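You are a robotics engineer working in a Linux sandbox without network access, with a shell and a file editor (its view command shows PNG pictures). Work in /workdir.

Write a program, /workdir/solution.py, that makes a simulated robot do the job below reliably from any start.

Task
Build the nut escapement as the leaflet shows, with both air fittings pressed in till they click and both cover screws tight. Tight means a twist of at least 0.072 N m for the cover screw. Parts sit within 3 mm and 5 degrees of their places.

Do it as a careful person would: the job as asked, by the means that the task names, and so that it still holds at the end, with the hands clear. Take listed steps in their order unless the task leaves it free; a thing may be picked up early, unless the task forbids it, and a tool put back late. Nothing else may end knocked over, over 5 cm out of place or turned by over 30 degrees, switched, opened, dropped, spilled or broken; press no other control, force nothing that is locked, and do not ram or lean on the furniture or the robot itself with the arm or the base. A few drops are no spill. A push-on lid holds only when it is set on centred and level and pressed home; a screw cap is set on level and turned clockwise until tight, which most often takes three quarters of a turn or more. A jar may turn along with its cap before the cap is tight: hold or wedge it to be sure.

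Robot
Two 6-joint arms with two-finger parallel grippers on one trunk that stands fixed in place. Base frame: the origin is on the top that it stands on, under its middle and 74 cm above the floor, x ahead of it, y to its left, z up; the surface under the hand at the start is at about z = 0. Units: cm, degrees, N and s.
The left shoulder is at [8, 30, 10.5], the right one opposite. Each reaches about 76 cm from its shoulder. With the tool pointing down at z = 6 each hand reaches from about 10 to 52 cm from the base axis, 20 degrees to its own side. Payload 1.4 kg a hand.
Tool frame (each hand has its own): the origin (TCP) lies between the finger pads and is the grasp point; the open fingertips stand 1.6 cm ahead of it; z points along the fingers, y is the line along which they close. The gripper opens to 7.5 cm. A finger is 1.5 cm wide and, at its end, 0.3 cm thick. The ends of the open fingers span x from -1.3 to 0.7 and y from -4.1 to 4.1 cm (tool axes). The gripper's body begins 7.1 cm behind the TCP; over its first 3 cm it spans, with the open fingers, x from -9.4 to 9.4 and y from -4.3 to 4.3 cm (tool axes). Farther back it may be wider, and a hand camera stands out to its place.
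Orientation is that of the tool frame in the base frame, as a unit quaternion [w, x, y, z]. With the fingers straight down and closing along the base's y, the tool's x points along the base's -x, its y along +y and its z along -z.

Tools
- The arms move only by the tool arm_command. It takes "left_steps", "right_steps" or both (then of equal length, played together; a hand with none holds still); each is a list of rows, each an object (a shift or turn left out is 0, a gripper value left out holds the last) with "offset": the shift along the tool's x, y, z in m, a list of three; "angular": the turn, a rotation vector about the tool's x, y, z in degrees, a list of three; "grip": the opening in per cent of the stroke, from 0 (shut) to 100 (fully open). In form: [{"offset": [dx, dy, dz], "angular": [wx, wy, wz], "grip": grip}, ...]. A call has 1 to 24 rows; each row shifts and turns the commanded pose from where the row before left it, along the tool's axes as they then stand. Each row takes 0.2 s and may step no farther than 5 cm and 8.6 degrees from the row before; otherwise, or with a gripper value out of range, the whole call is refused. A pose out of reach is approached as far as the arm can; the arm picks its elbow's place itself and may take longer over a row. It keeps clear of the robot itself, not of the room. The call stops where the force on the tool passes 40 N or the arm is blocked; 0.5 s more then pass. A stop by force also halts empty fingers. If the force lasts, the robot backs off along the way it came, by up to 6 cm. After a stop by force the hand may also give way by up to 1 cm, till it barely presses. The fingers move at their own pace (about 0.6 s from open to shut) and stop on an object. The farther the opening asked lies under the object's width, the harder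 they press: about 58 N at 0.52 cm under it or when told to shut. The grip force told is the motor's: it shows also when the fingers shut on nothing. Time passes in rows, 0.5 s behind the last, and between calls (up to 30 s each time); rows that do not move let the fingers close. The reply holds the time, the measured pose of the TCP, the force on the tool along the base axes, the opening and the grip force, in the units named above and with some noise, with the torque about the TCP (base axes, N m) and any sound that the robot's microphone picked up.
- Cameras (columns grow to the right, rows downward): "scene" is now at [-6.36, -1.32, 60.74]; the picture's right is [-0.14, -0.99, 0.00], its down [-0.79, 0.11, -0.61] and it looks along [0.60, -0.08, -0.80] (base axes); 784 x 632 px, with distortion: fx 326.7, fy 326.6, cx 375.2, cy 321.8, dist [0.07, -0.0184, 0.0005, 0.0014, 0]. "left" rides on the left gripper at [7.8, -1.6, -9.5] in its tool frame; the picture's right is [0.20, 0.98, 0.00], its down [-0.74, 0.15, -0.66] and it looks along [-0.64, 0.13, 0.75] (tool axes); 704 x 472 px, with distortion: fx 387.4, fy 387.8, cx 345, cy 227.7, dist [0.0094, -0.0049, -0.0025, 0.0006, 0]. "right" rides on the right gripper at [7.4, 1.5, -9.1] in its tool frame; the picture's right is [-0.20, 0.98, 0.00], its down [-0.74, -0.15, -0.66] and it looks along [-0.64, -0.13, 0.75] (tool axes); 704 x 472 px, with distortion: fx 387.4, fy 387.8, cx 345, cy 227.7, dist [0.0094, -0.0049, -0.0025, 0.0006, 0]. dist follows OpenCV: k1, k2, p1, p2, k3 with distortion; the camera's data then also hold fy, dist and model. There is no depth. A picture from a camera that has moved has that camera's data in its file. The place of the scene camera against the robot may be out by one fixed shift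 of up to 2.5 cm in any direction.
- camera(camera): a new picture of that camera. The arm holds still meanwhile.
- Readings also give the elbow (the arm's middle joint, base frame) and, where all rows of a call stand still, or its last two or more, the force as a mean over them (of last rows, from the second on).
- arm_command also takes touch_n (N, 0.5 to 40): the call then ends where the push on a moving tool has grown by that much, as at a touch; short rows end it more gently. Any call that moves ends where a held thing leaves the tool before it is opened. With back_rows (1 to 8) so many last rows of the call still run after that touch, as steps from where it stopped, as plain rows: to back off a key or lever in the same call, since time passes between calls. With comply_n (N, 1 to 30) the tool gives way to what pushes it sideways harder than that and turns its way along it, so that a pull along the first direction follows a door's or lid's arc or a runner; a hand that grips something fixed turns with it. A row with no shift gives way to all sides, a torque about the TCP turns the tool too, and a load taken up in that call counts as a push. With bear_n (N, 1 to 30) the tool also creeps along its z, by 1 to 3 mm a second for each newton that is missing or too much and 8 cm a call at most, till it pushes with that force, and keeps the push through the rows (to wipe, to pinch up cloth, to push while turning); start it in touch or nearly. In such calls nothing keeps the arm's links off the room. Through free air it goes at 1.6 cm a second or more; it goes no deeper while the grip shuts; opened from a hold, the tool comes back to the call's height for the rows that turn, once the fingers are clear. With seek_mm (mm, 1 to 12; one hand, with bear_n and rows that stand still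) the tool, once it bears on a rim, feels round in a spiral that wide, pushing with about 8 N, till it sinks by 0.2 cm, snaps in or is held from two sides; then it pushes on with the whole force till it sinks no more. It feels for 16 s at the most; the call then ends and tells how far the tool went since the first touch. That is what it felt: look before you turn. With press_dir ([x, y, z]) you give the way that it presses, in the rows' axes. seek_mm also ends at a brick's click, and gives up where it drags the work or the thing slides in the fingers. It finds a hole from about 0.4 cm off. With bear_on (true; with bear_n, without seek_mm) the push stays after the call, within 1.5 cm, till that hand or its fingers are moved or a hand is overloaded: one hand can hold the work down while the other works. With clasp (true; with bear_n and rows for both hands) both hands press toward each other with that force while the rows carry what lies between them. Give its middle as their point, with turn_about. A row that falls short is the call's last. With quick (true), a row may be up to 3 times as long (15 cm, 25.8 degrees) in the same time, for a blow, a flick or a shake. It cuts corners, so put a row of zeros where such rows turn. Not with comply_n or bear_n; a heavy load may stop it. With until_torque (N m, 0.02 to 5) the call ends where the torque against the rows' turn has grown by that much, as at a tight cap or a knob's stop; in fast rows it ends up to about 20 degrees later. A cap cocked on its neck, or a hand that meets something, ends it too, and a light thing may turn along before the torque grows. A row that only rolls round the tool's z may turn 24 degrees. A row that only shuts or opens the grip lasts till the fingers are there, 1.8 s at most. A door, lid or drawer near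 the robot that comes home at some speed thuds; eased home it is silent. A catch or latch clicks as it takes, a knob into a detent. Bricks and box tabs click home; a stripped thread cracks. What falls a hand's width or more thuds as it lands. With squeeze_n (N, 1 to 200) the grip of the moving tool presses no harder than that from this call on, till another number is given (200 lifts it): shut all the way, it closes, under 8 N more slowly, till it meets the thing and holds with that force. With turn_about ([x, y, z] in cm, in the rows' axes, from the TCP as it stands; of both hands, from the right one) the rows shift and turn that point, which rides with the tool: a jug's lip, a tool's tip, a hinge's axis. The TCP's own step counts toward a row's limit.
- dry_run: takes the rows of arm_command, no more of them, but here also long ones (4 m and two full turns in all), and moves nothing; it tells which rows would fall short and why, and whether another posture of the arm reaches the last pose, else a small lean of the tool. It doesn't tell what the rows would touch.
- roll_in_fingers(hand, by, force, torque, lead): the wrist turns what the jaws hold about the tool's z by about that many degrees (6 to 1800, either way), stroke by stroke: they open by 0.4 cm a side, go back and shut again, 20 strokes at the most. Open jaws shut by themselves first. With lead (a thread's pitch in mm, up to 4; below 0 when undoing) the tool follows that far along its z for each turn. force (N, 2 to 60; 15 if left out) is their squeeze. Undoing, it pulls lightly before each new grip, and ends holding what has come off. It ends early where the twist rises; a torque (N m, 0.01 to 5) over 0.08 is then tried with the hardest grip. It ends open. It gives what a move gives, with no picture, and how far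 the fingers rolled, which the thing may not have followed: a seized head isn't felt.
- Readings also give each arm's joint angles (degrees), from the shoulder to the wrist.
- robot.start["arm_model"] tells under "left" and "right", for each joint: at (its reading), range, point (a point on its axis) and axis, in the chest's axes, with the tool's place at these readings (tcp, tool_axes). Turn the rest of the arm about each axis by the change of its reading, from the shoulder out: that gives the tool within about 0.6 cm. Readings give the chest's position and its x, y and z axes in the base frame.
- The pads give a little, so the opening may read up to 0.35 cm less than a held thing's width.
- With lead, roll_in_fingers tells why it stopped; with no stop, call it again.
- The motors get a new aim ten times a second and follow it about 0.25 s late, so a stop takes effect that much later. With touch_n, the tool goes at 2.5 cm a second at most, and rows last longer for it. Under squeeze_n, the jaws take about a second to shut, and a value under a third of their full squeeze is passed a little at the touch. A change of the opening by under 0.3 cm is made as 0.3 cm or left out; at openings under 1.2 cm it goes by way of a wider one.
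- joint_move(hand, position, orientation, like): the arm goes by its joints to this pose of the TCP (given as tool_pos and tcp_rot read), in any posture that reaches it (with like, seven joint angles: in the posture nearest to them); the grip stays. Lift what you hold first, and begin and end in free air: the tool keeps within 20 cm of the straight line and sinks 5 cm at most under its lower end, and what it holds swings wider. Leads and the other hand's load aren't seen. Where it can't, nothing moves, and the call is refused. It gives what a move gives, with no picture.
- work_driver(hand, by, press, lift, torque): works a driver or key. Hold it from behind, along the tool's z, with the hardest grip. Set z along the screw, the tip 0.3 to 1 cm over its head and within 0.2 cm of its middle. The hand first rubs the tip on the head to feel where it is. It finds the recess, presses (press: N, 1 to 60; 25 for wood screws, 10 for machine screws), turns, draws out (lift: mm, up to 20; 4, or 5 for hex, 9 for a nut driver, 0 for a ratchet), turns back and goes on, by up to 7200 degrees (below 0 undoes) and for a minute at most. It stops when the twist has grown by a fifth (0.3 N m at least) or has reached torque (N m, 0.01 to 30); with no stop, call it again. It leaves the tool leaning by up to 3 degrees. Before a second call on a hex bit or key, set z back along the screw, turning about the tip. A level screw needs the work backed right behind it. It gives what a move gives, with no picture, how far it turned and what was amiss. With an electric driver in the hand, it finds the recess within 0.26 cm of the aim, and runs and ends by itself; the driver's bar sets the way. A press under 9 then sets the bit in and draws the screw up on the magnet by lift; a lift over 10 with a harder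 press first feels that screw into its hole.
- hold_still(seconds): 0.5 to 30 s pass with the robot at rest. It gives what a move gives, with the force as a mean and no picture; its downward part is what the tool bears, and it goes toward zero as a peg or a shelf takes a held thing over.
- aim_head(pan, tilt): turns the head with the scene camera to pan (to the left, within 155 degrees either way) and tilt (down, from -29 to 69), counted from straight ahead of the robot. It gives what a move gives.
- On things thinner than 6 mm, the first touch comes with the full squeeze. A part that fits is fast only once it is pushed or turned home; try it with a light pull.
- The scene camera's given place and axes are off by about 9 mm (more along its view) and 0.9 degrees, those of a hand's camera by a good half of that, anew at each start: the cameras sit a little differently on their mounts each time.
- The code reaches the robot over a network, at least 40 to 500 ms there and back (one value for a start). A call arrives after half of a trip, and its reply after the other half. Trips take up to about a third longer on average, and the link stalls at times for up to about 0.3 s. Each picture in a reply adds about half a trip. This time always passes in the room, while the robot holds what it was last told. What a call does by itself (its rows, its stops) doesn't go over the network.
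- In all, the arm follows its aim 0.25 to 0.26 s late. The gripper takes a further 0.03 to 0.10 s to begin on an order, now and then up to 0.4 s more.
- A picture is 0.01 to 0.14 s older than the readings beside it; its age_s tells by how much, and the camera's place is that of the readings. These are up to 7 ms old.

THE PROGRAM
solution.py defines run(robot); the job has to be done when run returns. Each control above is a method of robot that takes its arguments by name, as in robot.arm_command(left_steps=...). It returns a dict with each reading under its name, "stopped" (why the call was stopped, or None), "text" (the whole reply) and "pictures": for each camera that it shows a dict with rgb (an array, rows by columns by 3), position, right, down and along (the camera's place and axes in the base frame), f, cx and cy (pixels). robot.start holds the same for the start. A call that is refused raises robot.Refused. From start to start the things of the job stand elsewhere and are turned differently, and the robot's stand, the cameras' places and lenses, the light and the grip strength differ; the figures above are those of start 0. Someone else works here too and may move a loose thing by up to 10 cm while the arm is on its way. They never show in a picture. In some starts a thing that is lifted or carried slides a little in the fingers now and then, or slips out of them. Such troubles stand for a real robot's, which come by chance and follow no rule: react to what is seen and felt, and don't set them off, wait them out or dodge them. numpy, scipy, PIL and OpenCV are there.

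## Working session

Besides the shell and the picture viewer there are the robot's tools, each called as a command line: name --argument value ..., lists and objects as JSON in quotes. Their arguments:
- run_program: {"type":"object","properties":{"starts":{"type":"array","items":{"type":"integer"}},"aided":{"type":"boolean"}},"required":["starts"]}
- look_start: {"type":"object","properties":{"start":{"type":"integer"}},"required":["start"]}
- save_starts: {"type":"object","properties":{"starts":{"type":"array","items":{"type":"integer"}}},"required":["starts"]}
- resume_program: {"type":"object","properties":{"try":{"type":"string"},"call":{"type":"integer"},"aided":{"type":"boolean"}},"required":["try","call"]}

Start 0 reads:
time: 0.0
left_tool_pos: [39.67, 29.45, 10.73]
left_tcp_rot: [-0.003, -0.002, 1.0, -0.005]
left_wrist_force: [-0.5, 0.5, -0.2]
left_moment: [-0.02, 0.01, 0.02]
left_opening: 7.51
left_gripper_force: 0.1
left_joint angles: [0.5, 24.6, 0.0, 78.6, 77.1, 89.4, 0.7]
left_elbow: [19.0, 29.92, 34.51]
right_tool_pos: [39.76, -29.41, 12.43]
right_tcp_rot: [-0.007, 0.003, 1.0, 0.005]
right_wrist_force: [0.4, 0.2, -0.9]
right_moment: [0.01, -0.03, -0.05]
right_opening: 7.51
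right_gripper_force: 0.0
right_joint angles: [0.6, 25.4, 0.0, 73.6, 81.7, 89.4, 0.9]
right_elbow: [19.29, -29.91, 34.31]
chest position: [-0.0, 0.01, 10.5]
chest axes: [[1.0, 0.0, 0.0], [0.0, 1.0, 0.0], [0.0, 0.0, 1.0]]
head pan, tilt: [-7.8, 52.7]
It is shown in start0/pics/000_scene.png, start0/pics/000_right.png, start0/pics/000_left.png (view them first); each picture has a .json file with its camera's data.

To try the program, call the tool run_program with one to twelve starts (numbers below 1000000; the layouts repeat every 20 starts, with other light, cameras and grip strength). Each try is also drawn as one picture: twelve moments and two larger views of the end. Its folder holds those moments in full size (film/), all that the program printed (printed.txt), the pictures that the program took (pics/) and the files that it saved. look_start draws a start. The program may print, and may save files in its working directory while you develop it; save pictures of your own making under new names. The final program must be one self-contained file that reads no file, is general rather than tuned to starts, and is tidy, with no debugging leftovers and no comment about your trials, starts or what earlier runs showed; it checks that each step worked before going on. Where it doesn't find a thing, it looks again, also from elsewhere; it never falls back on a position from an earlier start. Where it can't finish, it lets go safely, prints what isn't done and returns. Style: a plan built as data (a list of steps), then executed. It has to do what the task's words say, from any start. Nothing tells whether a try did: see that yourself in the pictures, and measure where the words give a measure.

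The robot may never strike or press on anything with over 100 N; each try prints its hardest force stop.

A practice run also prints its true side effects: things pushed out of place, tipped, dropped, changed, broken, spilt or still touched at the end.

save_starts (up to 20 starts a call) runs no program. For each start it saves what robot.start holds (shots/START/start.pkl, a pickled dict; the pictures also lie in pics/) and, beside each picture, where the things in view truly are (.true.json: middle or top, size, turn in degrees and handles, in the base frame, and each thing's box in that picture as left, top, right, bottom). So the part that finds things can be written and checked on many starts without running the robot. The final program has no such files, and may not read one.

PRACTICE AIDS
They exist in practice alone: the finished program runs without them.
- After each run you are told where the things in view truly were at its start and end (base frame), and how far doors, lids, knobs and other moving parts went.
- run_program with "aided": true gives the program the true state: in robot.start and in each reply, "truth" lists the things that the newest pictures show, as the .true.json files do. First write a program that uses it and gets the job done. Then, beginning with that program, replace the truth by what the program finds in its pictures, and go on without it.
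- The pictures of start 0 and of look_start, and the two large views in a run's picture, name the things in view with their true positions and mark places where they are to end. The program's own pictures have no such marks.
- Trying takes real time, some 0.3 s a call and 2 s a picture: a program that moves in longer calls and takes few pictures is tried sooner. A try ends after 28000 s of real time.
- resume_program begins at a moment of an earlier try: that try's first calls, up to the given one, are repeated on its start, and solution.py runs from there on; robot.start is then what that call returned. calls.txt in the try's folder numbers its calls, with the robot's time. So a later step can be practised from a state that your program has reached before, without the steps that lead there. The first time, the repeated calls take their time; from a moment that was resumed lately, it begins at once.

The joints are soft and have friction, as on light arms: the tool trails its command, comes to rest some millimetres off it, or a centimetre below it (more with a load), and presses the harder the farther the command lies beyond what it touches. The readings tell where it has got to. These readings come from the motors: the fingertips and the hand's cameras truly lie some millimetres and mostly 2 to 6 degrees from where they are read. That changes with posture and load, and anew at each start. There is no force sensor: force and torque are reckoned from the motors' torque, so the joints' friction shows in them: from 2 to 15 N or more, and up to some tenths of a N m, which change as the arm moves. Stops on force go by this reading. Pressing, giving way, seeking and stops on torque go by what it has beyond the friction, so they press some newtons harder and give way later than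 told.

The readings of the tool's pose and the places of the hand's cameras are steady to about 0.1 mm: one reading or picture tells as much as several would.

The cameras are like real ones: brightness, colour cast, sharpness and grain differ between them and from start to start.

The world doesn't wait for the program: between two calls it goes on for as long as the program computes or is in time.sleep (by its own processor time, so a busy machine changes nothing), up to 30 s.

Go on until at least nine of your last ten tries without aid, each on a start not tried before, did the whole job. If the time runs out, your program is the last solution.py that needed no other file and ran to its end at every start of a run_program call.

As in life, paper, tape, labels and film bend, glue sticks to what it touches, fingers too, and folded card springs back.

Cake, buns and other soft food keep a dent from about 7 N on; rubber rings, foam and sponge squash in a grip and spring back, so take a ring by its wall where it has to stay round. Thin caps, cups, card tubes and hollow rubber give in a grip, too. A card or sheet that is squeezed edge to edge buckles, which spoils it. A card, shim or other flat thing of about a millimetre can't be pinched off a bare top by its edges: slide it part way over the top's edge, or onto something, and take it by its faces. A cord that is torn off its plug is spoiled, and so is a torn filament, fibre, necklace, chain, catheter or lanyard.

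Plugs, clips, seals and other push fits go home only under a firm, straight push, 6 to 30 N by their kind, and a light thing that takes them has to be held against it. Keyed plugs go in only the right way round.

```bash
cd /workdir && ls -laR . | head -50 && cat start0/pics/*.json
```

```text
.:
total 16
drwxr-xr-x  4 agent agent 4096 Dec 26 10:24 .
drwxr-xr-x 22 root  root  4096 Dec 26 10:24 ..
drwxr-xr-x  2 agent agent 4096 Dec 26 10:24 pics
drwxr-xr-x  3 agent agent 4096 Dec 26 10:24 start0

./pics:
total 8
drwxr-xr-x 2 agent agent 4096 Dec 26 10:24 .
drwxr-xr-x 4 agent agent 4096 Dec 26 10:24 ..

./start0:
total 12
drwxr-xr-x 3 agent agent 4096 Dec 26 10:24 .
drwxr-xr-x 4 agent agent 4096 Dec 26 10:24 ..
drwxr-xr-x 2 agent agent 4096 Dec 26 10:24 pics

./start0/pics:
total 1424
drwxr-xr-x 2 agent agent   4096 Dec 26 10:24 .
drwxr-xr-x 3 agent agent   4096 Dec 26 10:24 ..
-rw-r--r-- 1 agent agent    275 Jan  1  1970 000_left.json
-rw-r--r-- 1 agent agent 398113 Jan  1  1970 000_left.png
-rw-r--r-- 1 agent agent    275 Jan  1  1970 000_right.json
-rw-r--r-- 1 agent agent 391288 Jan  1  1970 000_right.png
-rw-r--r-- 1 agent agent    271 Jan  1  1970 000_scene.json
-rw-r--r-- 1 agent agent 642143 Jan  1  1970 000_scene.png
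{"position": [31.97, 27.91, 20.33], "right": [-0.2051, 0.9787, -0.0104], "down": [0.7423, 0.1625, 0.6501], "along": [0.6379, 0.1258, -0.7598], "f": 387.4, "cx": 345.0, "cy": 227.7, "fy": 387.8, "dist": [0.0094, -0.0049, -0.0025, 0.0006, 0], "model": "radial", "age_s": 0.041}{"position": [32.49, -27.9, 21.65], "right": [0.2092, 0.9778, 0.0062], "down": [0.7466, -0.1639, 0.6447], "along": [0.6315, -0.1303, -0.7644], "f": 387.4, "cx": 345.0, "cy": 227.7, "fy": 387.8, "dist": [0.0094, -0.0049, -0.0025, 0.0006, 0], "model": "radial", "age_s": 0.027}{"position": [-6.36, -1.32, 60.74], "right": [-0.1364, -0.9907, 0.0], "down": [-0.7885, 0.1086, -0.6053], "along": [0.5997, -0.0826, -0.796], "f": 326.7, "cx": 375.2, "cy": 321.8, "fy": 326.6, "dist": [0.07, -0.0184, 0.0005, 0.0014, 0], "model": "radial", "age_s": 0.026}
```

View /workdir/start0/pics/000_scene.png

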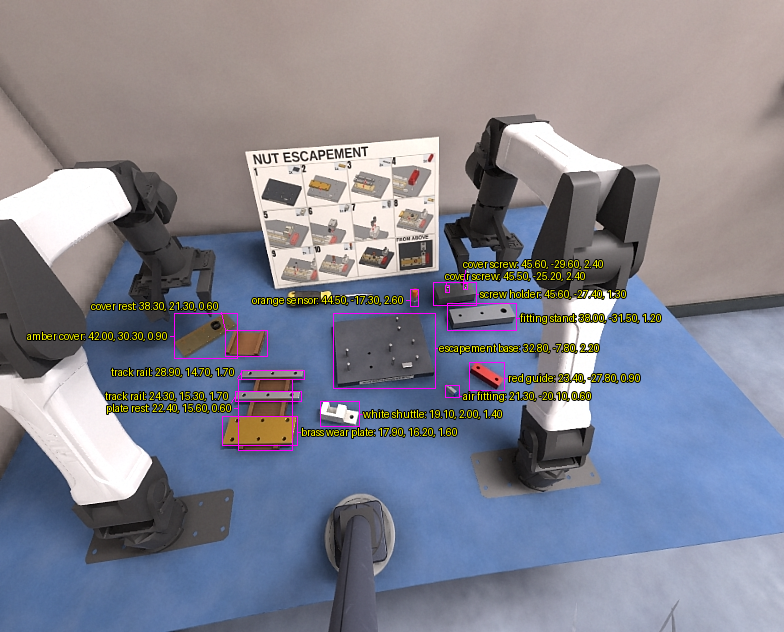

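View /workdir/start0/pics/000_right.png

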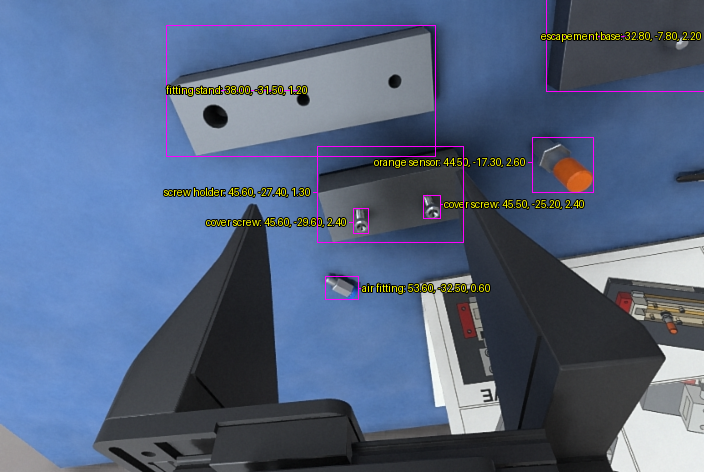

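View /workdir/start0/pics/000_left.png

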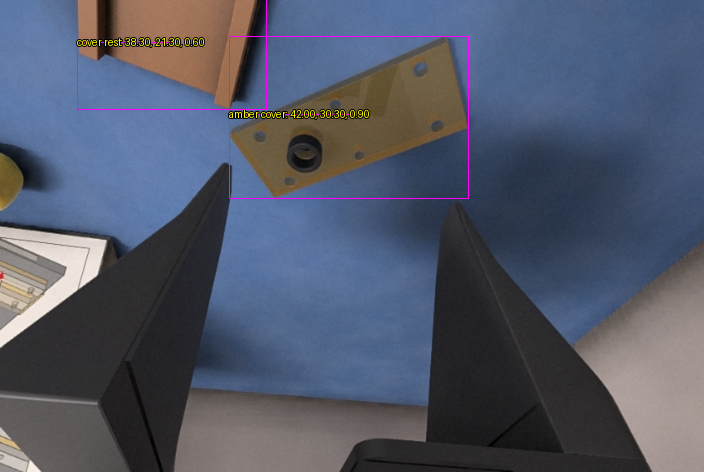

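save_starts --starts '[0,1,2,3,4,5,6,7,8,9,10,11,12,13,14,15,16,17,18,19]'

```text
shots/0: start.pkl, pics/000_scene.true.json, pics/000_right.true.json, pics/000_left.true.json
shots/1: start.pkl, pics/000_scene.true.json, pics/000_right.true.json, pics/000_left.true.json
shots/2: start.pkl, pics/000_scene.true.json, pics/000_right.true.json, pics/000_left.true.json
shots/3: start.pkl, pics/000_scene.true.json, pics/000_right.true.json, pics/000_left.true.json
shots/4: start.pkl, pics/000_scene.true.json, pics/000_right.true.json, pics/000_left.true.json
shots/5: start.pkl, pics/000_scene.true.json, pics/000_right.true.json, pics/000_left.true.json
shots/6: start.pkl, pics/000_scene.true.json, pics/000_right.true.json, pics/000_left.true.json
shots/7: start.pkl, pics/000_scene.true.json, pics/000_right.true.json, pics/000_left.true.json
shots/8: start.pkl, pics/000_scene.true.json, pics/000_right.true.json, pics/000_left.true.json
shots/9: start.pkl, pics/000_scene.true.json, pics/000_right.true.json, pics/000_left.true.json
shots/10: start.pkl, pics/000_scene.true.json, pics/000_right.true.json, pics/000_left.true.json
shots/11: start.pkl, pics/000_scene.true.json, pics/000_right.true.json, pics/000_left.true.json
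shots/12: start.pkl, pics/000_scene.true.json, pics/000_right.true.json, pics/000_left.true.json
shots/13: start.pkl, pics/000_scene.true.json, pics/000_right.true.json, pics/000_left.true.json
shots/14: start.pkl, pics/000_scene.true.json, pics/000_right.true.json, pics/000_left.true.json
shots/15: start.pkl, pics/000_scene.true.json, pics/000_right.true.json, pics/000_left.true.json
shots/16: start.pkl, pics/000_scene.true.json, pics/000_right.true.json, pics/000_left.true.json
shots/17: start.pkl, pics/000_scene.true.json, pics/000_right.true.json, pics/000_left.true.json
shots/18: start.pkl, pics/000_scene.true.json, pics/000_right.true.json, pics/000_left.true.json
shots/19: start.pkl, pics/000_scene.true.json, pics/000_right.true.json, pics/000_left.true.json
```

```bash
cd /workdir && nproc && free -g && python3 -c "import cv2, numpy, scipy, PIL; print(cv2.__version__, numpy.__version__, scipy.__version__, PIL.__version__)"; python3 --version; pip list 2>/dev/null
```

```text
2
               total        used        free      shared  buff/cache   available
Mem:               3           0           3           0           0           3
Swap:              0           0           0
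4.12.0 2.3.5 1.16.1 12.3.0
Python 3.13.15
```

```bash
cd /workdir && ls shots/0 shots/0/pics && cat shots/0/pics/000_scene.true.json && python3 -c "
import pickle
s=pickle.load(open('shots/0/start.pkl','rb'))
for k,v in s.items():
    if k=='pictures':
        for c,p in v.items():
            print(c,{a:(b.shape if hasattr(b,'shape') else b) for a,b in p.items()})
    else: print(k,':',v)
"
```

```text
shots/0:
pics
start.pkl

shots/0/pics:
000_left.json
000_left.png
000_left.true.json
000_right.json
000_right.png
000_right.true.json
000_scene.json
000_scene.png
000_scene.true.json
{"time_s": 0.0, "things": [{"name": "brass wear plate", "centre": [17.9, 16.2, 1.6], "size": [12.0, 4.8, 0.8], "yaw": -98.0, "tilt": 0, "foot_top_z": [1.2, 2.0], "box": [222, 416, 297, 445]}, {"name": "track rail", "centre": [24.3, 15.3, 1.7], "size": [12.0, 1.5, 1.0], "yaw": -98.0, "tilt": 0, "foot_top_z": [1.2, 2.2], "box": [235, 391, 301, 401]}, {"name": "track rail", "centre": [28.9, 14.7, 1.7], "size": [12.0, 1.5, 1.0], "yaw": -98.0, "tilt": 0, "foot_top_z": [1.2, 2.2], "box": [241, 370, 304, 379]}, {"name": "amber cover", "centre": [42.0, 30.3, 0.9], "size": [12.0, 4.8, 1.8], "yaw": -54.0, "tilt": 0, "foot_top_z": [0.0, 1.8], "box": [174, 313, 237, 358]}, {"name": "white shuttle", "centre": [19.1, 2.0, 1.4], "size": [2.4, 6.6, 2.8], "yaw": 161.0, "tilt": 0, "foot_top_z": [0.0, 2.8], "box": [320, 401, 359, 426]}, {"name": "red guide", "centre": [23.4, -27.8, 0.9], "size": [2.0, 6.0, 1.8], "yaw": 132.0, "tilt": 0, "foot_top_z": [0.0, 1.8], "box": [469, 362, 504, 390]}, {"name": "orange sensor", "centre": [44.5, -17.3, 2.6], "size": [1.9, 1.9, 5.1], "yaw": -162.0, "tilt": 0, "foot_top_z": [0.0, 5.1], "box": [410, 289, 418, 306]}, {"name": "air fitting", "centre": [21.3, -20.1, 0.6], "size":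 [1.3, 1.3, 2.7], "yaw": 36.0, "tilt": 88, "foot_top_z": [-0.1, 1.3], "box": [445, 385, 459, 397]}, {"name": "air fitting", "centre": [53.6, -32.5, 0.6], "size": [1.3, 1.3, 2.7], "yaw": -136.0, "tilt": 88, "foot_top_z": [-0.1, 1.3]}, {"name": "cover screw", "centre": [45.5, -25.2, 2.4], "size": [0.9, 0.9, 3.9], "yaw": -88.0, "tilt": 0, "foot_top_z": [0.4, 4.3], "box": [445, 285, 449, 292]}, {"name": "cover screw", "centre": [45.6, -29.6, 2.4], "size": [0.9, 0.9, 3.9], "yaw": -88.0, "tilt": 0, "foot_top_z": [0.4, 4.3], "box": [463, 283, 467, 289]}, {"name": "fitting stand", "centre": [38.0, -31.5, 1.2], "size": [14.0, 4.0, 2.4], "yaw": -90.0, "tilt": 0, "foot_top_z": [0.0, 2.4], "box": [447, 303, 516, 330]}, {"name": "screw holder", "centre": [45.6, -27.4, 1.3], "size": [9.0, 4.0, 2.6], "yaw": -88.0, "tilt": 0, "foot_top_z": [0.0, 2.6], "box": [433, 282, 476, 305]}, {"name": "cover rest", "centre": [38.3, 21.3, 0.6], "size": [7.0, 6.0, 1.2], "yaw": -100.0, "tilt": 0, "foot_top_z": [0.0, 1.2], "box": [225, 330, 267, 356]}, {"name": "plate rest", "centre": [22.4, 15.6, 0.6], "size": [7.0, 15.0, 1.2], "yaw": -98.0, "tilt": 0, "foot_top_z": [0.0, 1.2], "box": [238, 379, 292, 450]}, {"name": "escapement base", "centre": [32.8, -7.8, 2.2], "size": [19.5, 15.5, 4.3], "yaw": -90.0, "tilt": 0, "foot_top_z": [0.0, 4.3], "box": [333, 313, 435, 388]}]}stopped : None
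text : time: 0.0
left_tool_pos: [39.67, 29.45, 10.73]
left_tcp_rot: [-0.003, -0.002, 1.0, -0.005]
left_wrist_force: [-0.5, 0.5, -0.2]
left_moment: [-0.02, 0.01, 0.02]
left_opening: 7.51
left_gripper_force: 0.1
left_joint angles: [0.5, 24.6, 0.0, 78.6, 77.1, 89.4, 0.7]
left_elbow: [19.0, 29.92, 34.51]
right_tool_pos: [39.76, -29.41, 12.43]
right_tcp_rot: [-0.007, 0.003, 1.0, 0.005]
right_wrist_force: [0.4, 0.2, -0.9]
right_moment: [0.01, -0.03, -0.05]
right_opening: 7.51
right_gripper_force: 0.0
right_joint angles: [0.6, 25.4, 0.0, 73.6, 81.7, 89.4, 0.9]
right_elbow: [19.29, -29.91, 34.31]
chest position: [-0.0, 0.01, 10.5]
chest axes: [[1.0, 0.0, 0.0], [0.0, 1.0, 0.0], [0.0, 0.0, 1.0]]
head pan, tilt: [-7.8, 52.7]
time : 0.0
left_tool_pos : [39.67, 29.45, 10.73]
left_tcp_rot : [-0.003, -0.002, 1.0, -0.005]
left_wrist_force : [-0.5, 0.5, -0.2]
left_moment : [-0.02, 0.01, 0.02]
left_opening : 7.51
left_gripper_force : 0.1
left_joint angles : [0.5, 24.6, 0.0, 78.6, 77.1, 89.4, 0.7]
left_elbow : [19.0, 29.92, 34.51]
right_tool_pos : [39.76, -29.41, 12.43]
right_tcp_rot : [-0.007, 0.003, 1.0, 0.005]
right_wrist_force : [0.4, 0.2, -0.9]
right_moment : [0.01, -0.03, -0.05]
right_opening : 7.51
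right_gripper_force : 0.0
right_joint angles : [0.6, 25.4, 0.0, 73.6, 81.7, 89.4, 0.9]
right_elbow : [19.29, -29.91, 34.31]
chest position : [-0.0, 0.01, 10.5]
chest axes : [[1.0, 0.0, 0.0], [0.0, 1.0, 0.0], [0.0, 0.0, 1.0]]
head pan, tilt : [-7.8, 52.7]
scene {'position': (3,), 'right': (3,), 'down': (3,), 'along': (3,), 'f': 326.7, 'cx': 375.2, 'cy': 321.8, 'fy': 326.6, 'dist': (5,), 'model': 'radial', 'age_s': 0.026, 'rgb': (632, 784, 3)}
right {'position': (3,), 'right': (3,), 'down': (3,), 'along': (3,), 'f': 387.4, 'cx': 345.0, 'cy': 227.7, 'fy': 387.8, 'dist': (5,), 'model': 'radial', 'age_s': 0.027, 'rgb': (472, 704, 3)}
left {'position': (3,), 'right': (3,), 'down': (3,), 'along': (3,), 'f': 387.4, 'cx': 345.0, 'cy': 227.7, 'fy': 387.8, 'dist': (5,), 'model': 'radial', 'age_s': 0.041, 'rgb': (472, 704, 3)}
arm_model : {'left': {'at': [0.53, 24.63, 0.0, 78.59, 77.12, 89.4, 0.68], 'range': [[-148.0, 173.0], [-88.0, 118.0], [0.0, 0.0], [2.0, 175.0], [-88.0, 88.0], [2.0, 178.0], [-118.0, 118.0]], 'point': [[6.0, 30.0, -4.09], [8.0, 29.98, 0.0], [8.0, 29.98, 0.0], [19.0, 29.88, 24.0], [44.22, 29.64, 24.24], [48.13, 29.61, 16.82], [44.16, 29.61, 13.31]], 'axis': [[0.0, 0.0, -1.0], [0.0093, 1.0, 0.0], [0.0, 0.0, 0.0], [0.0093, 1.0, 0.0], [0.0093, 1.0, 0.0], [0.9999, -0.0093, -0.0059], [0.006, 0.0104, 0.9999]], 'slides': [False, False, False, False, False, False, False], 'tcp': [39.68, 29.46, 0.24], 'tool_axes': [[-1.0, -0.0026, 0.006], [-0.0027, 0.9999, -0.0104], [-0.006, -0.0104, -0.9999]]}, 'right': {'at': [0.56, 25.43, 0.0, 73.63, 81.7, 89.38, 0.9], 'range': [[-148.0, 173.0], [-88.0, 118.0], [0.0, 0.0], [2.0, 175.0], [-88.0, 88.0], [2.0, 178.0], [-118.0, 118.0]], 'point': [[6.0, -30.0, -4.09], [8.0, -29.98, 0.0], [8.0, -29.98, 0.0], [19.34, -29.87, 23.85], [44.47, -29.62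, 25.91], [48.33, -29.58, 18.46], [44.33, -29.59, 14.98]], 'axis': [[0.0, 0.0, 1.0], [-0.0098, 1.0, 0.0], [0.0, 0.0, 0.0], [-0.0098, 1.0, 0.0], [-0.0098, 1.0, 0.0], [-0.9999, -0.0098, 0.0133], [-0.0134, 0.0107, -0.9999]], 'slides': [False, False, False, False, False, False, False], 'tcp': [39.75, -29.42, 1.94], 'tool_axes': [[-0.9999, 0.0059, 0.0135], [0.006, 0.9999, 0.0106], [-0.0134, 0.0107, -0.9999]]}}
```

look_start --start 1

```text
time: 0.0
left_tool_pos: [39.75, 29.36, 11.76]
left_tcp_rot: [-0.001, -0.002, 1.0, -0.006]
left_wrist_force: [-0.6, 0.1, -0.8]
left_moment: [0.0, 0.0, -0.05]
left_opening: 7.49
left_gripper_force: 0.0
left_joint angles: [0.6, 24.7, 0.0, 76.2, 79.3, 89.3, 0.8]
left_elbow: [19.0, 29.9, 34.5]
right_tool_pos: [39.77, -29.44, 12.54]
right_tcp_rot: [-0.005, 0.003, 1.0, 0.005]
right_wrist_force: [0.7, 0.1, -0.1]
right_moment: [0.03, -0.03, -0.03]
right_opening: 7.49
right_gripper_force: 0.2
right_joint angles: [0.5, 25.3, 0.0, 73.5, 81.7, 89.4, 0.9]
right_elbow: [19.3, -29.91, 34.39]
chest position: [0.0, 0.01, 10.52]
chest axes: [[1.0, 0.0, 0.0], [0.0, 1.0, 0.0], [0.0, 0.0, 1.0]]
head pan, tilt: [-5.9, 56.7]
pictures: runs/002_start1/pics/000_scene.png, runs/002_start1/pics/000_right.png, runs/002_start1/pics/000_left.png
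```

```bash
cd /workdir && mkdir -p tmp && python3 -c "
import cv2, numpy as np
for g in range(5):
    ims=[]
    for s in range(g*4,g*4+4):
        im=cv2.imread(f'shots/{s}/pics/000_scene.png')[90:520,100:660]
        im=cv2.resize(im,None,fx=1.5,fy=1.5,interpolation=cv2.INTER_CUBIC)
        cv2.putText(im,str(s),(10,30),0,1,(0,255,255),2)
        ims.append(im)
    cv2.imwrite(f'tmp/g{g}.png',np.vstack([np.hstack(ims[:2]),np.hstack(ims[2:])]))
"
python3 -c "
import json
for s in range(20):
    t=json.load(open(f'/workdir/shots/{s}/pics/000_scene.true.json'))
    print('---',s)
    for th in t['things']: print('  ',th['name'],th['centre'],th['size'],th['yaw'],th['tilt'],{k:v for k,v in th.items() if k not in ('name','centre','size','yaw','tilt','box','foot_top_z')})
" | head -120
```

```text
--- 0
   brass wear plate [17.9, 16.2, 1.6] [12.0, 4.8, 0.8] -98.0 0 {}
   track rail [24.3, 15.3, 1.7] [12.0, 1.5, 1.0] -98.0 0 {}
   track rail [28.9, 14.7, 1.7] [12.0, 1.5, 1.0] -98.0 0 {}
   amber cover [42.0, 30.3, 0.9] [12.0, 4.8, 1.8] -54.0 0 {}
   white shuttle [19.1, 2.0, 1.4] [2.4, 6.6, 2.8] 161.0 0 {}
   red guide [23.4, -27.8, 0.9] [2.0, 6.0, 1.8] 132.0 0 {}
   orange sensor [44.5, -17.3, 2.6] [1.9, 1.9, 5.1] -162.0 0 {}
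   air fitting [21.3, -20.1, 0.6] [1.3, 1.3, 2.7] 36.0 88 {}
   air fitting [53.6, -32.5, 0.6] [1.3, 1.3, 2.7] -136.0 88 {}
   cover screw [45.5, -25.2, 2.4] [0.9, 0.9, 3.9] -88.0 0 {}
   cover screw [45.6, -29.6, 2.4] [0.9, 0.9, 3.9] -88.0 0 {}
   fitting stand [38.0, -31.5, 1.2] [14.0, 4.0, 2.4] -90.0 0 {}
   screw holder [45.6, -27.4, 1.3] [9.0, 4.0, 2.6] -88.0 0 {}
   cover rest [38.3, 21.3, 0.6] [7.0, 6.0, 1.2] -100.0 0 {}
   plate rest [22.4, 15.6, 0.6] [7.0, 15.0, 1.2] -98.0 0 {}
   escapement base [32.8, -7.8, 2.2] [19.5, 15.5, 4.3] -90.0 0 {}
--- 1
   brass wear plate [22.8, 14.8, 1.6] [12.0, 4.8, 0.8] -117.0 0 {}
   track rail [28.6, 11.8, 1.7] [12.0, 1.5, 1.0] -117.0 0 {}
   track rail [32.7, 9.7, 1.7] [12.0, 1.5, 1.0] -117.0 0 {}
   amber cover [47.7, 25.3, 0.9] [12.0, 4.8, 1.8] -147.0 0 {}
   white shuttle [46.3, -18.5, 1.4] [2.4, 6.6, 2.8] 123.0 0 {}
   red guide [28.8, -27.6, 0.9] [2.0, 6.0, 1.8] 108.0 0 {}
   air cylinder [28.5, -35.4, 1.4] [3.0, 7.2, 2.8] -27.0 0 {}
   orange sensor [22.3, -25.5, 2.6] [1.9, 1.9, 5.1] -42.0 0 {}
   air fitting [23.2, -34.6, 0.6] [1.3, 1.3, 2.7] 87.0 88 {}
   cover screw [45.2, -32.3, 2.4] [0.9, 0.9, 3.9] -94.0 0 {}
   cover screw [44.9, -36.6, 2.4] [0.9, 0.9, 3.9] -94.0 0 {}
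   fitting stand [38.0, -31.5, 1.2] [14.0, 4.0, 2.4] -90.0 0 {}
   screw holder [45.0, -34.5, 1.3] [9.0, 4.0, 2.6] -94.0 0 {}
   cover rest [46.5, 15.5, 0.6] [7.0, 6.0, 1.2] -90.0 0 {}
   plate rest [26.8, 12.7, 0.6] [7.0, 15.0, 1.2] -117.0 0 {}
   escapement base [32.8, -7.8, 2.2] [19.5, 15.5, 4.3] -90.0 0 {}
--- 2
   brass wear plate [25.2, 20.4, 1.6] [12.0, 4.8, 0.8] -89.0 0 {}
   track rail [31.7, 20.6, 1.7] [12.0, 1.5, 1.0] -89.0 0 {}
   track rail [36.3, 20.6, 1.7] [12.0, 1.5, 1.0] -89.0 0 {}
   amber cover [44.0, 14.9, 1.8] [12.0, 4.8, 1.8] -92.0 8 {}
   white shuttle [33.2, -40.2, 1.4] [2.4, 6.6, 2.8] -141.0 0 {}
   red guide [12.4, -21.4, 0.9] [2.0, 6.0, 1.8] -47.0 0 {}
   air cylinder [15.7, 1.8, 1.4] [3.0, 7.2, 2.8] 81.0 0 {}
   orange sensor [26.7, -21.3, 2.6] [1.9, 1.9, 5.1] 105.0 0 {}
   air fitting [17.4, -28.6, 0.6] [1.3, 1.3, 2.7] -117.0 88 {}
   air fitting [19.0, -18.8, 0.6] [1.3, 1.3, 2.7] -5.0 88 {}
   cover screw [47.4, -23.0, 2.4] [0.9, 0.9, 3.9] -101.0 0 {}
   cover screw [46.6, -27.3, 2.4] [0.9, 0.9, 3.9] -101.0 0 {}
   fitting stand [38.0, -26.5, 1.2] [14.0, 4.0, 2.4] -90.0 0 {}
   screw holder [47.0, -25.2, 1.3] [9.0, 4.0, 2.6] -101.0 0 {}
   cover rest [46.4, 20.1, 0.6] [7.0, 6.0, 1.2] -97.0 0 {}
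   plate rest [29.7, 20.5, 0.6] [7.0, 15.0, 1.2] -89.0 0 {}
--- 3
   brass wear plate [22.8, 27.0, 1.6] [12.0, 4.8, 0.8] -53.0 0 {}
   track rail [28.0, 30.9, 1.7] [12.0, 1.5, 1.0] -53.0 0 {}
   track rail [31.6, 33.7, 1.7] [12.0, 1.5, 1.0] -53.0 0 {}
   amber cover [53.4, 36.1, 0.9] [12.0, 4.8, 1.8] 6.0 0 {}
   white shuttle [29.6, -23.6, 1.4] [2.4, 6.6, 2.8] -112.0 0 {}
   red guide [44.4, -13.8, 0.9] [2.0, 6.0, 1.8] 175.0 0 {}
   air cylinder [18.5, -19.9, 1.4] [3.0, 7.2, 2.8] -57.0 0 {}
   orange sensor [27.4, -13.6, 2.6] [1.9, 1.9, 5.1] 86.0 0 {}
   air fitting [24.6, -29.2, 0.6] [1.3, 1.3, 2.7] 54.0 88 {}
   air fitting [50.4, -15.0, 0.6] [1.3, 1.3, 2.7] -171.0 88 {}
   cover screw [45.7, -21.6, 2.4] [0.9, 0.9, 3.9] -103.0 0 {}
   cover screw [44.7, -25.9, 2.4] [0.9, 0.9, 3.9] -103.0 0 {}
   screw holder [45.2, -23.7, 1.3] [9.0, 4.0, 2.6] -103.0 0 {}
   fitting stand [38.0, -21.5, 1.2] [14.0, 4.0, 2.4] -90.0 0 {}
   cover rest [48.8, 28.6, 0.6] [7.0, 6.0, 1.2] -77.0 0 {}
   plate rest [26.4, 29.7, 0.6] [7.0, 15.0, 1.2] -53.0 0 {}
--- 4
   brass wear plate [21.6, 37.4, 1.6] [12.0, 4.8, 0.8] -121.0 0 {}
   track rail [27.1, 34.0, 1.7] [12.0, 1.5, 1.0] -121.0 0 {}
   track rail [31.1, 31.6, 1.7] [12.0, 1.5, 1.0] -121.0 0 {}
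   amber cover [51.3, 41.4, 0.9] [12.0, 4.8, 1.8] -172.0 0 {}
   white shuttle [17.9, -11.9, 1.4] [2.4, 6.6, 2.8] -147.0 0 {}
   red guide [17.9, 2.2, 0.9] [2.0, 6.0, 1.8] -156.0 0 {}
   air cylinder [35.5, -27.6, 1.4] [3.0, 7.2, 2.8] 104.0 0 {}
   orange sensor [29.2, -4.7, 2.6] [1.9, 1.9, 5.1] 155.0 0 {}
   air fitting [34.1, -5.3, 0.6] [1.3, 1.3, 2.7] -75.0 88 {}
   air fitting [28.4, -27.5, 0.6] [1.3, 1.3, 2.7] -142.0 88 {}
   cover screw [46.9, -12.8, 2.4] [0.9, 0.9, 3.9] -77.0 0 {}
   cover rest [44.5, 34.6, 0.6] [7.0, 6.0, 1.2] -96.0 0 {}
   bench screwdriver [47.2, 17.8, 1.5] [20.4, 3.4, 3.1] -86.0 0 {'handles': [[46.8, 23.4, 1.5]]}
   plate rest [25.4, 35.0, 0.6] [7.0, 15.0, 1.2] -121.0 0 {}
   fitting stand [37.6, -12.7, 1.2] [14.0, 4.0, 2.4] -86.0 0 {}
   escapement base [32.8, 12.2, 2.2] [19.5, 15.5, 4.3] -90.0 0 {}
--- 5
   brass wear plate [19.1, 8.3, 1.6] [12.0, 4.8, 0.8] -72.0 0 {}
   track rail [25.2, 10.3, 1.7] [12.0, 1.5, 1.0] -72.0 0 {}
   track rail [29.6, 11.7, 1.7] [12.0, 1.5, 1.0] -72.0 0 {}
   amber cover [50.1, 24.4, 0.9] [12.0, 4.8, 1.8] 18.0 0 {}
   white shuttle [27.5, -27.8, 1.4] [2.4, 6.6, 2.8] -136.0 0 {}
   red guide [30.5, -42.6, 0.9] [2.0, 6.0, 1.8] -137.0 0 {}
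   air cylinder [13.1, -14.9, 1.4] [3.0, 7.2, 2.8] -142.0 0 {}
   orange sensor [19.3, -19.5, 2.6] [1.9, 1.9, 5.1] -12.0 0 {}
   air fitting [44.3, -35.7, 0.6] [1.3, 1.3, 2.7] 81.0 88 {}
   air fitting [19.5, -34.8, 0.6] [1.3, 1.3, 2.7] -42.0 88 {}
   cover screw [45.8, -26.0, 2.4] [0.9, 0.9, 3.9] -85.0 0 {}
   cover screw [46.2, -30.3, 2.4] [0.9, 0.9, 3.9] -85.0 0 {}
   fitting stand [38.0, -31.5, 1.2] [14.0, 4.0, 2.4] -90.0 0 {}
   screw holder [46.0, -28.1, 1.3] [9.0, 4.0, 2.6] -85.0 0 {}
   cover rest [46.5, 15.5, 0.6] [7.0, 6.0, 1.2] -90.0 0 {}
   bench screwdriver [45.5, -10.6, 1.5] [20.4, 3.4, 3.1] -90.0 0 {'handles': [[45.5, -4.9, 1.5]]}
--- 6
   brass wear plate [20.9, 15.0, 1.6] [12.0, 4.8, 0.8] -83.0 0 {}
   track rail [27.4, 15.7, 1.7] [12.0, 1.5, 1.0] -83.0 0 {}
   track rail [31.9, 16.3, 1.7] [12.0, 1.5, 1.0] -83.0 0 {}
   amber cover [43.4, 23.3, 2.1] [12.0, 4.8, 1.8] 98.0 0 {}
   white shuttle [34.4, -42.2, 1.4] [2.4, 6.6, 2.8] 178.0 0 {}
   red guide [18.8, -21.7, 0.9] [2.0, 6.0, 1.8] -142.0 0 {}
   air cylinder [23.2, -35.1, 1.4] [3.0, 7.2, 2.8] -140.0 0 {}
   orange sensor [56.2, -26.0, 2.6] [1.9, 1.9, 5.1] 129.0 0 {}
   air fitting [20.8, -28.4, 0.6] [1.3, 1.3, 2.7] -178.0 88 {}
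   air fitting [27.6, -16.0, 0.6] [1.3, 1.3, 2.7] 11.0 88 {}
   cover screw [44.1, -21.0, 2.4] [0.9, 0.9, 3.9] -89.0 0 {}
   cover screw [44.2, -25.4, 2.4] [0.9, 0.9, 3.9] -89.0 0 {}
   fitting stand [38.0, -26.5, 1.2] [14.0, 4.0, 2.4] -90.0 0 {}
   cover rest [43.1, 25.6, 0.6] [7.0, 6.0, 1.2] -117.0 0 {}
   screw holder [44.1, -23.2, 1.3] [9.0, 4.0, 2.6] -89.0 0 {}
   plate rest [25.4, 15.5, 0.6] [7.0, 15.0, 1.2] -83.0 0 {}
--- 7Traceback (most recent call last):
  File "<string>", line 6, in <module>
    for th in t['things']: print('  ',th['name'],th['centre'],th['size'],th['yaw'],th['tilt'],{k:v for k,v in th.items() if k not in ('name','centre','size','yaw','tilt','box','foot_top_z')})
                           ~~~~~^^^^^^^^^^^^^^^^^^^^^^^^^^^^^^^^^^^^^^^^^^^^^^^^^^^^^^^^^^^^^^^^^^^^^^^^^^^^^^^^^^^^^^^^^^^^^^^^^^^^^^^^^^^^^^^^^^^^^^^^^^^^^^^^^^^^^^^^^^^^^^^^^^^^^^^^^^^^^^^
BrokenPipeError: [Errno 32] Broken pipe
```

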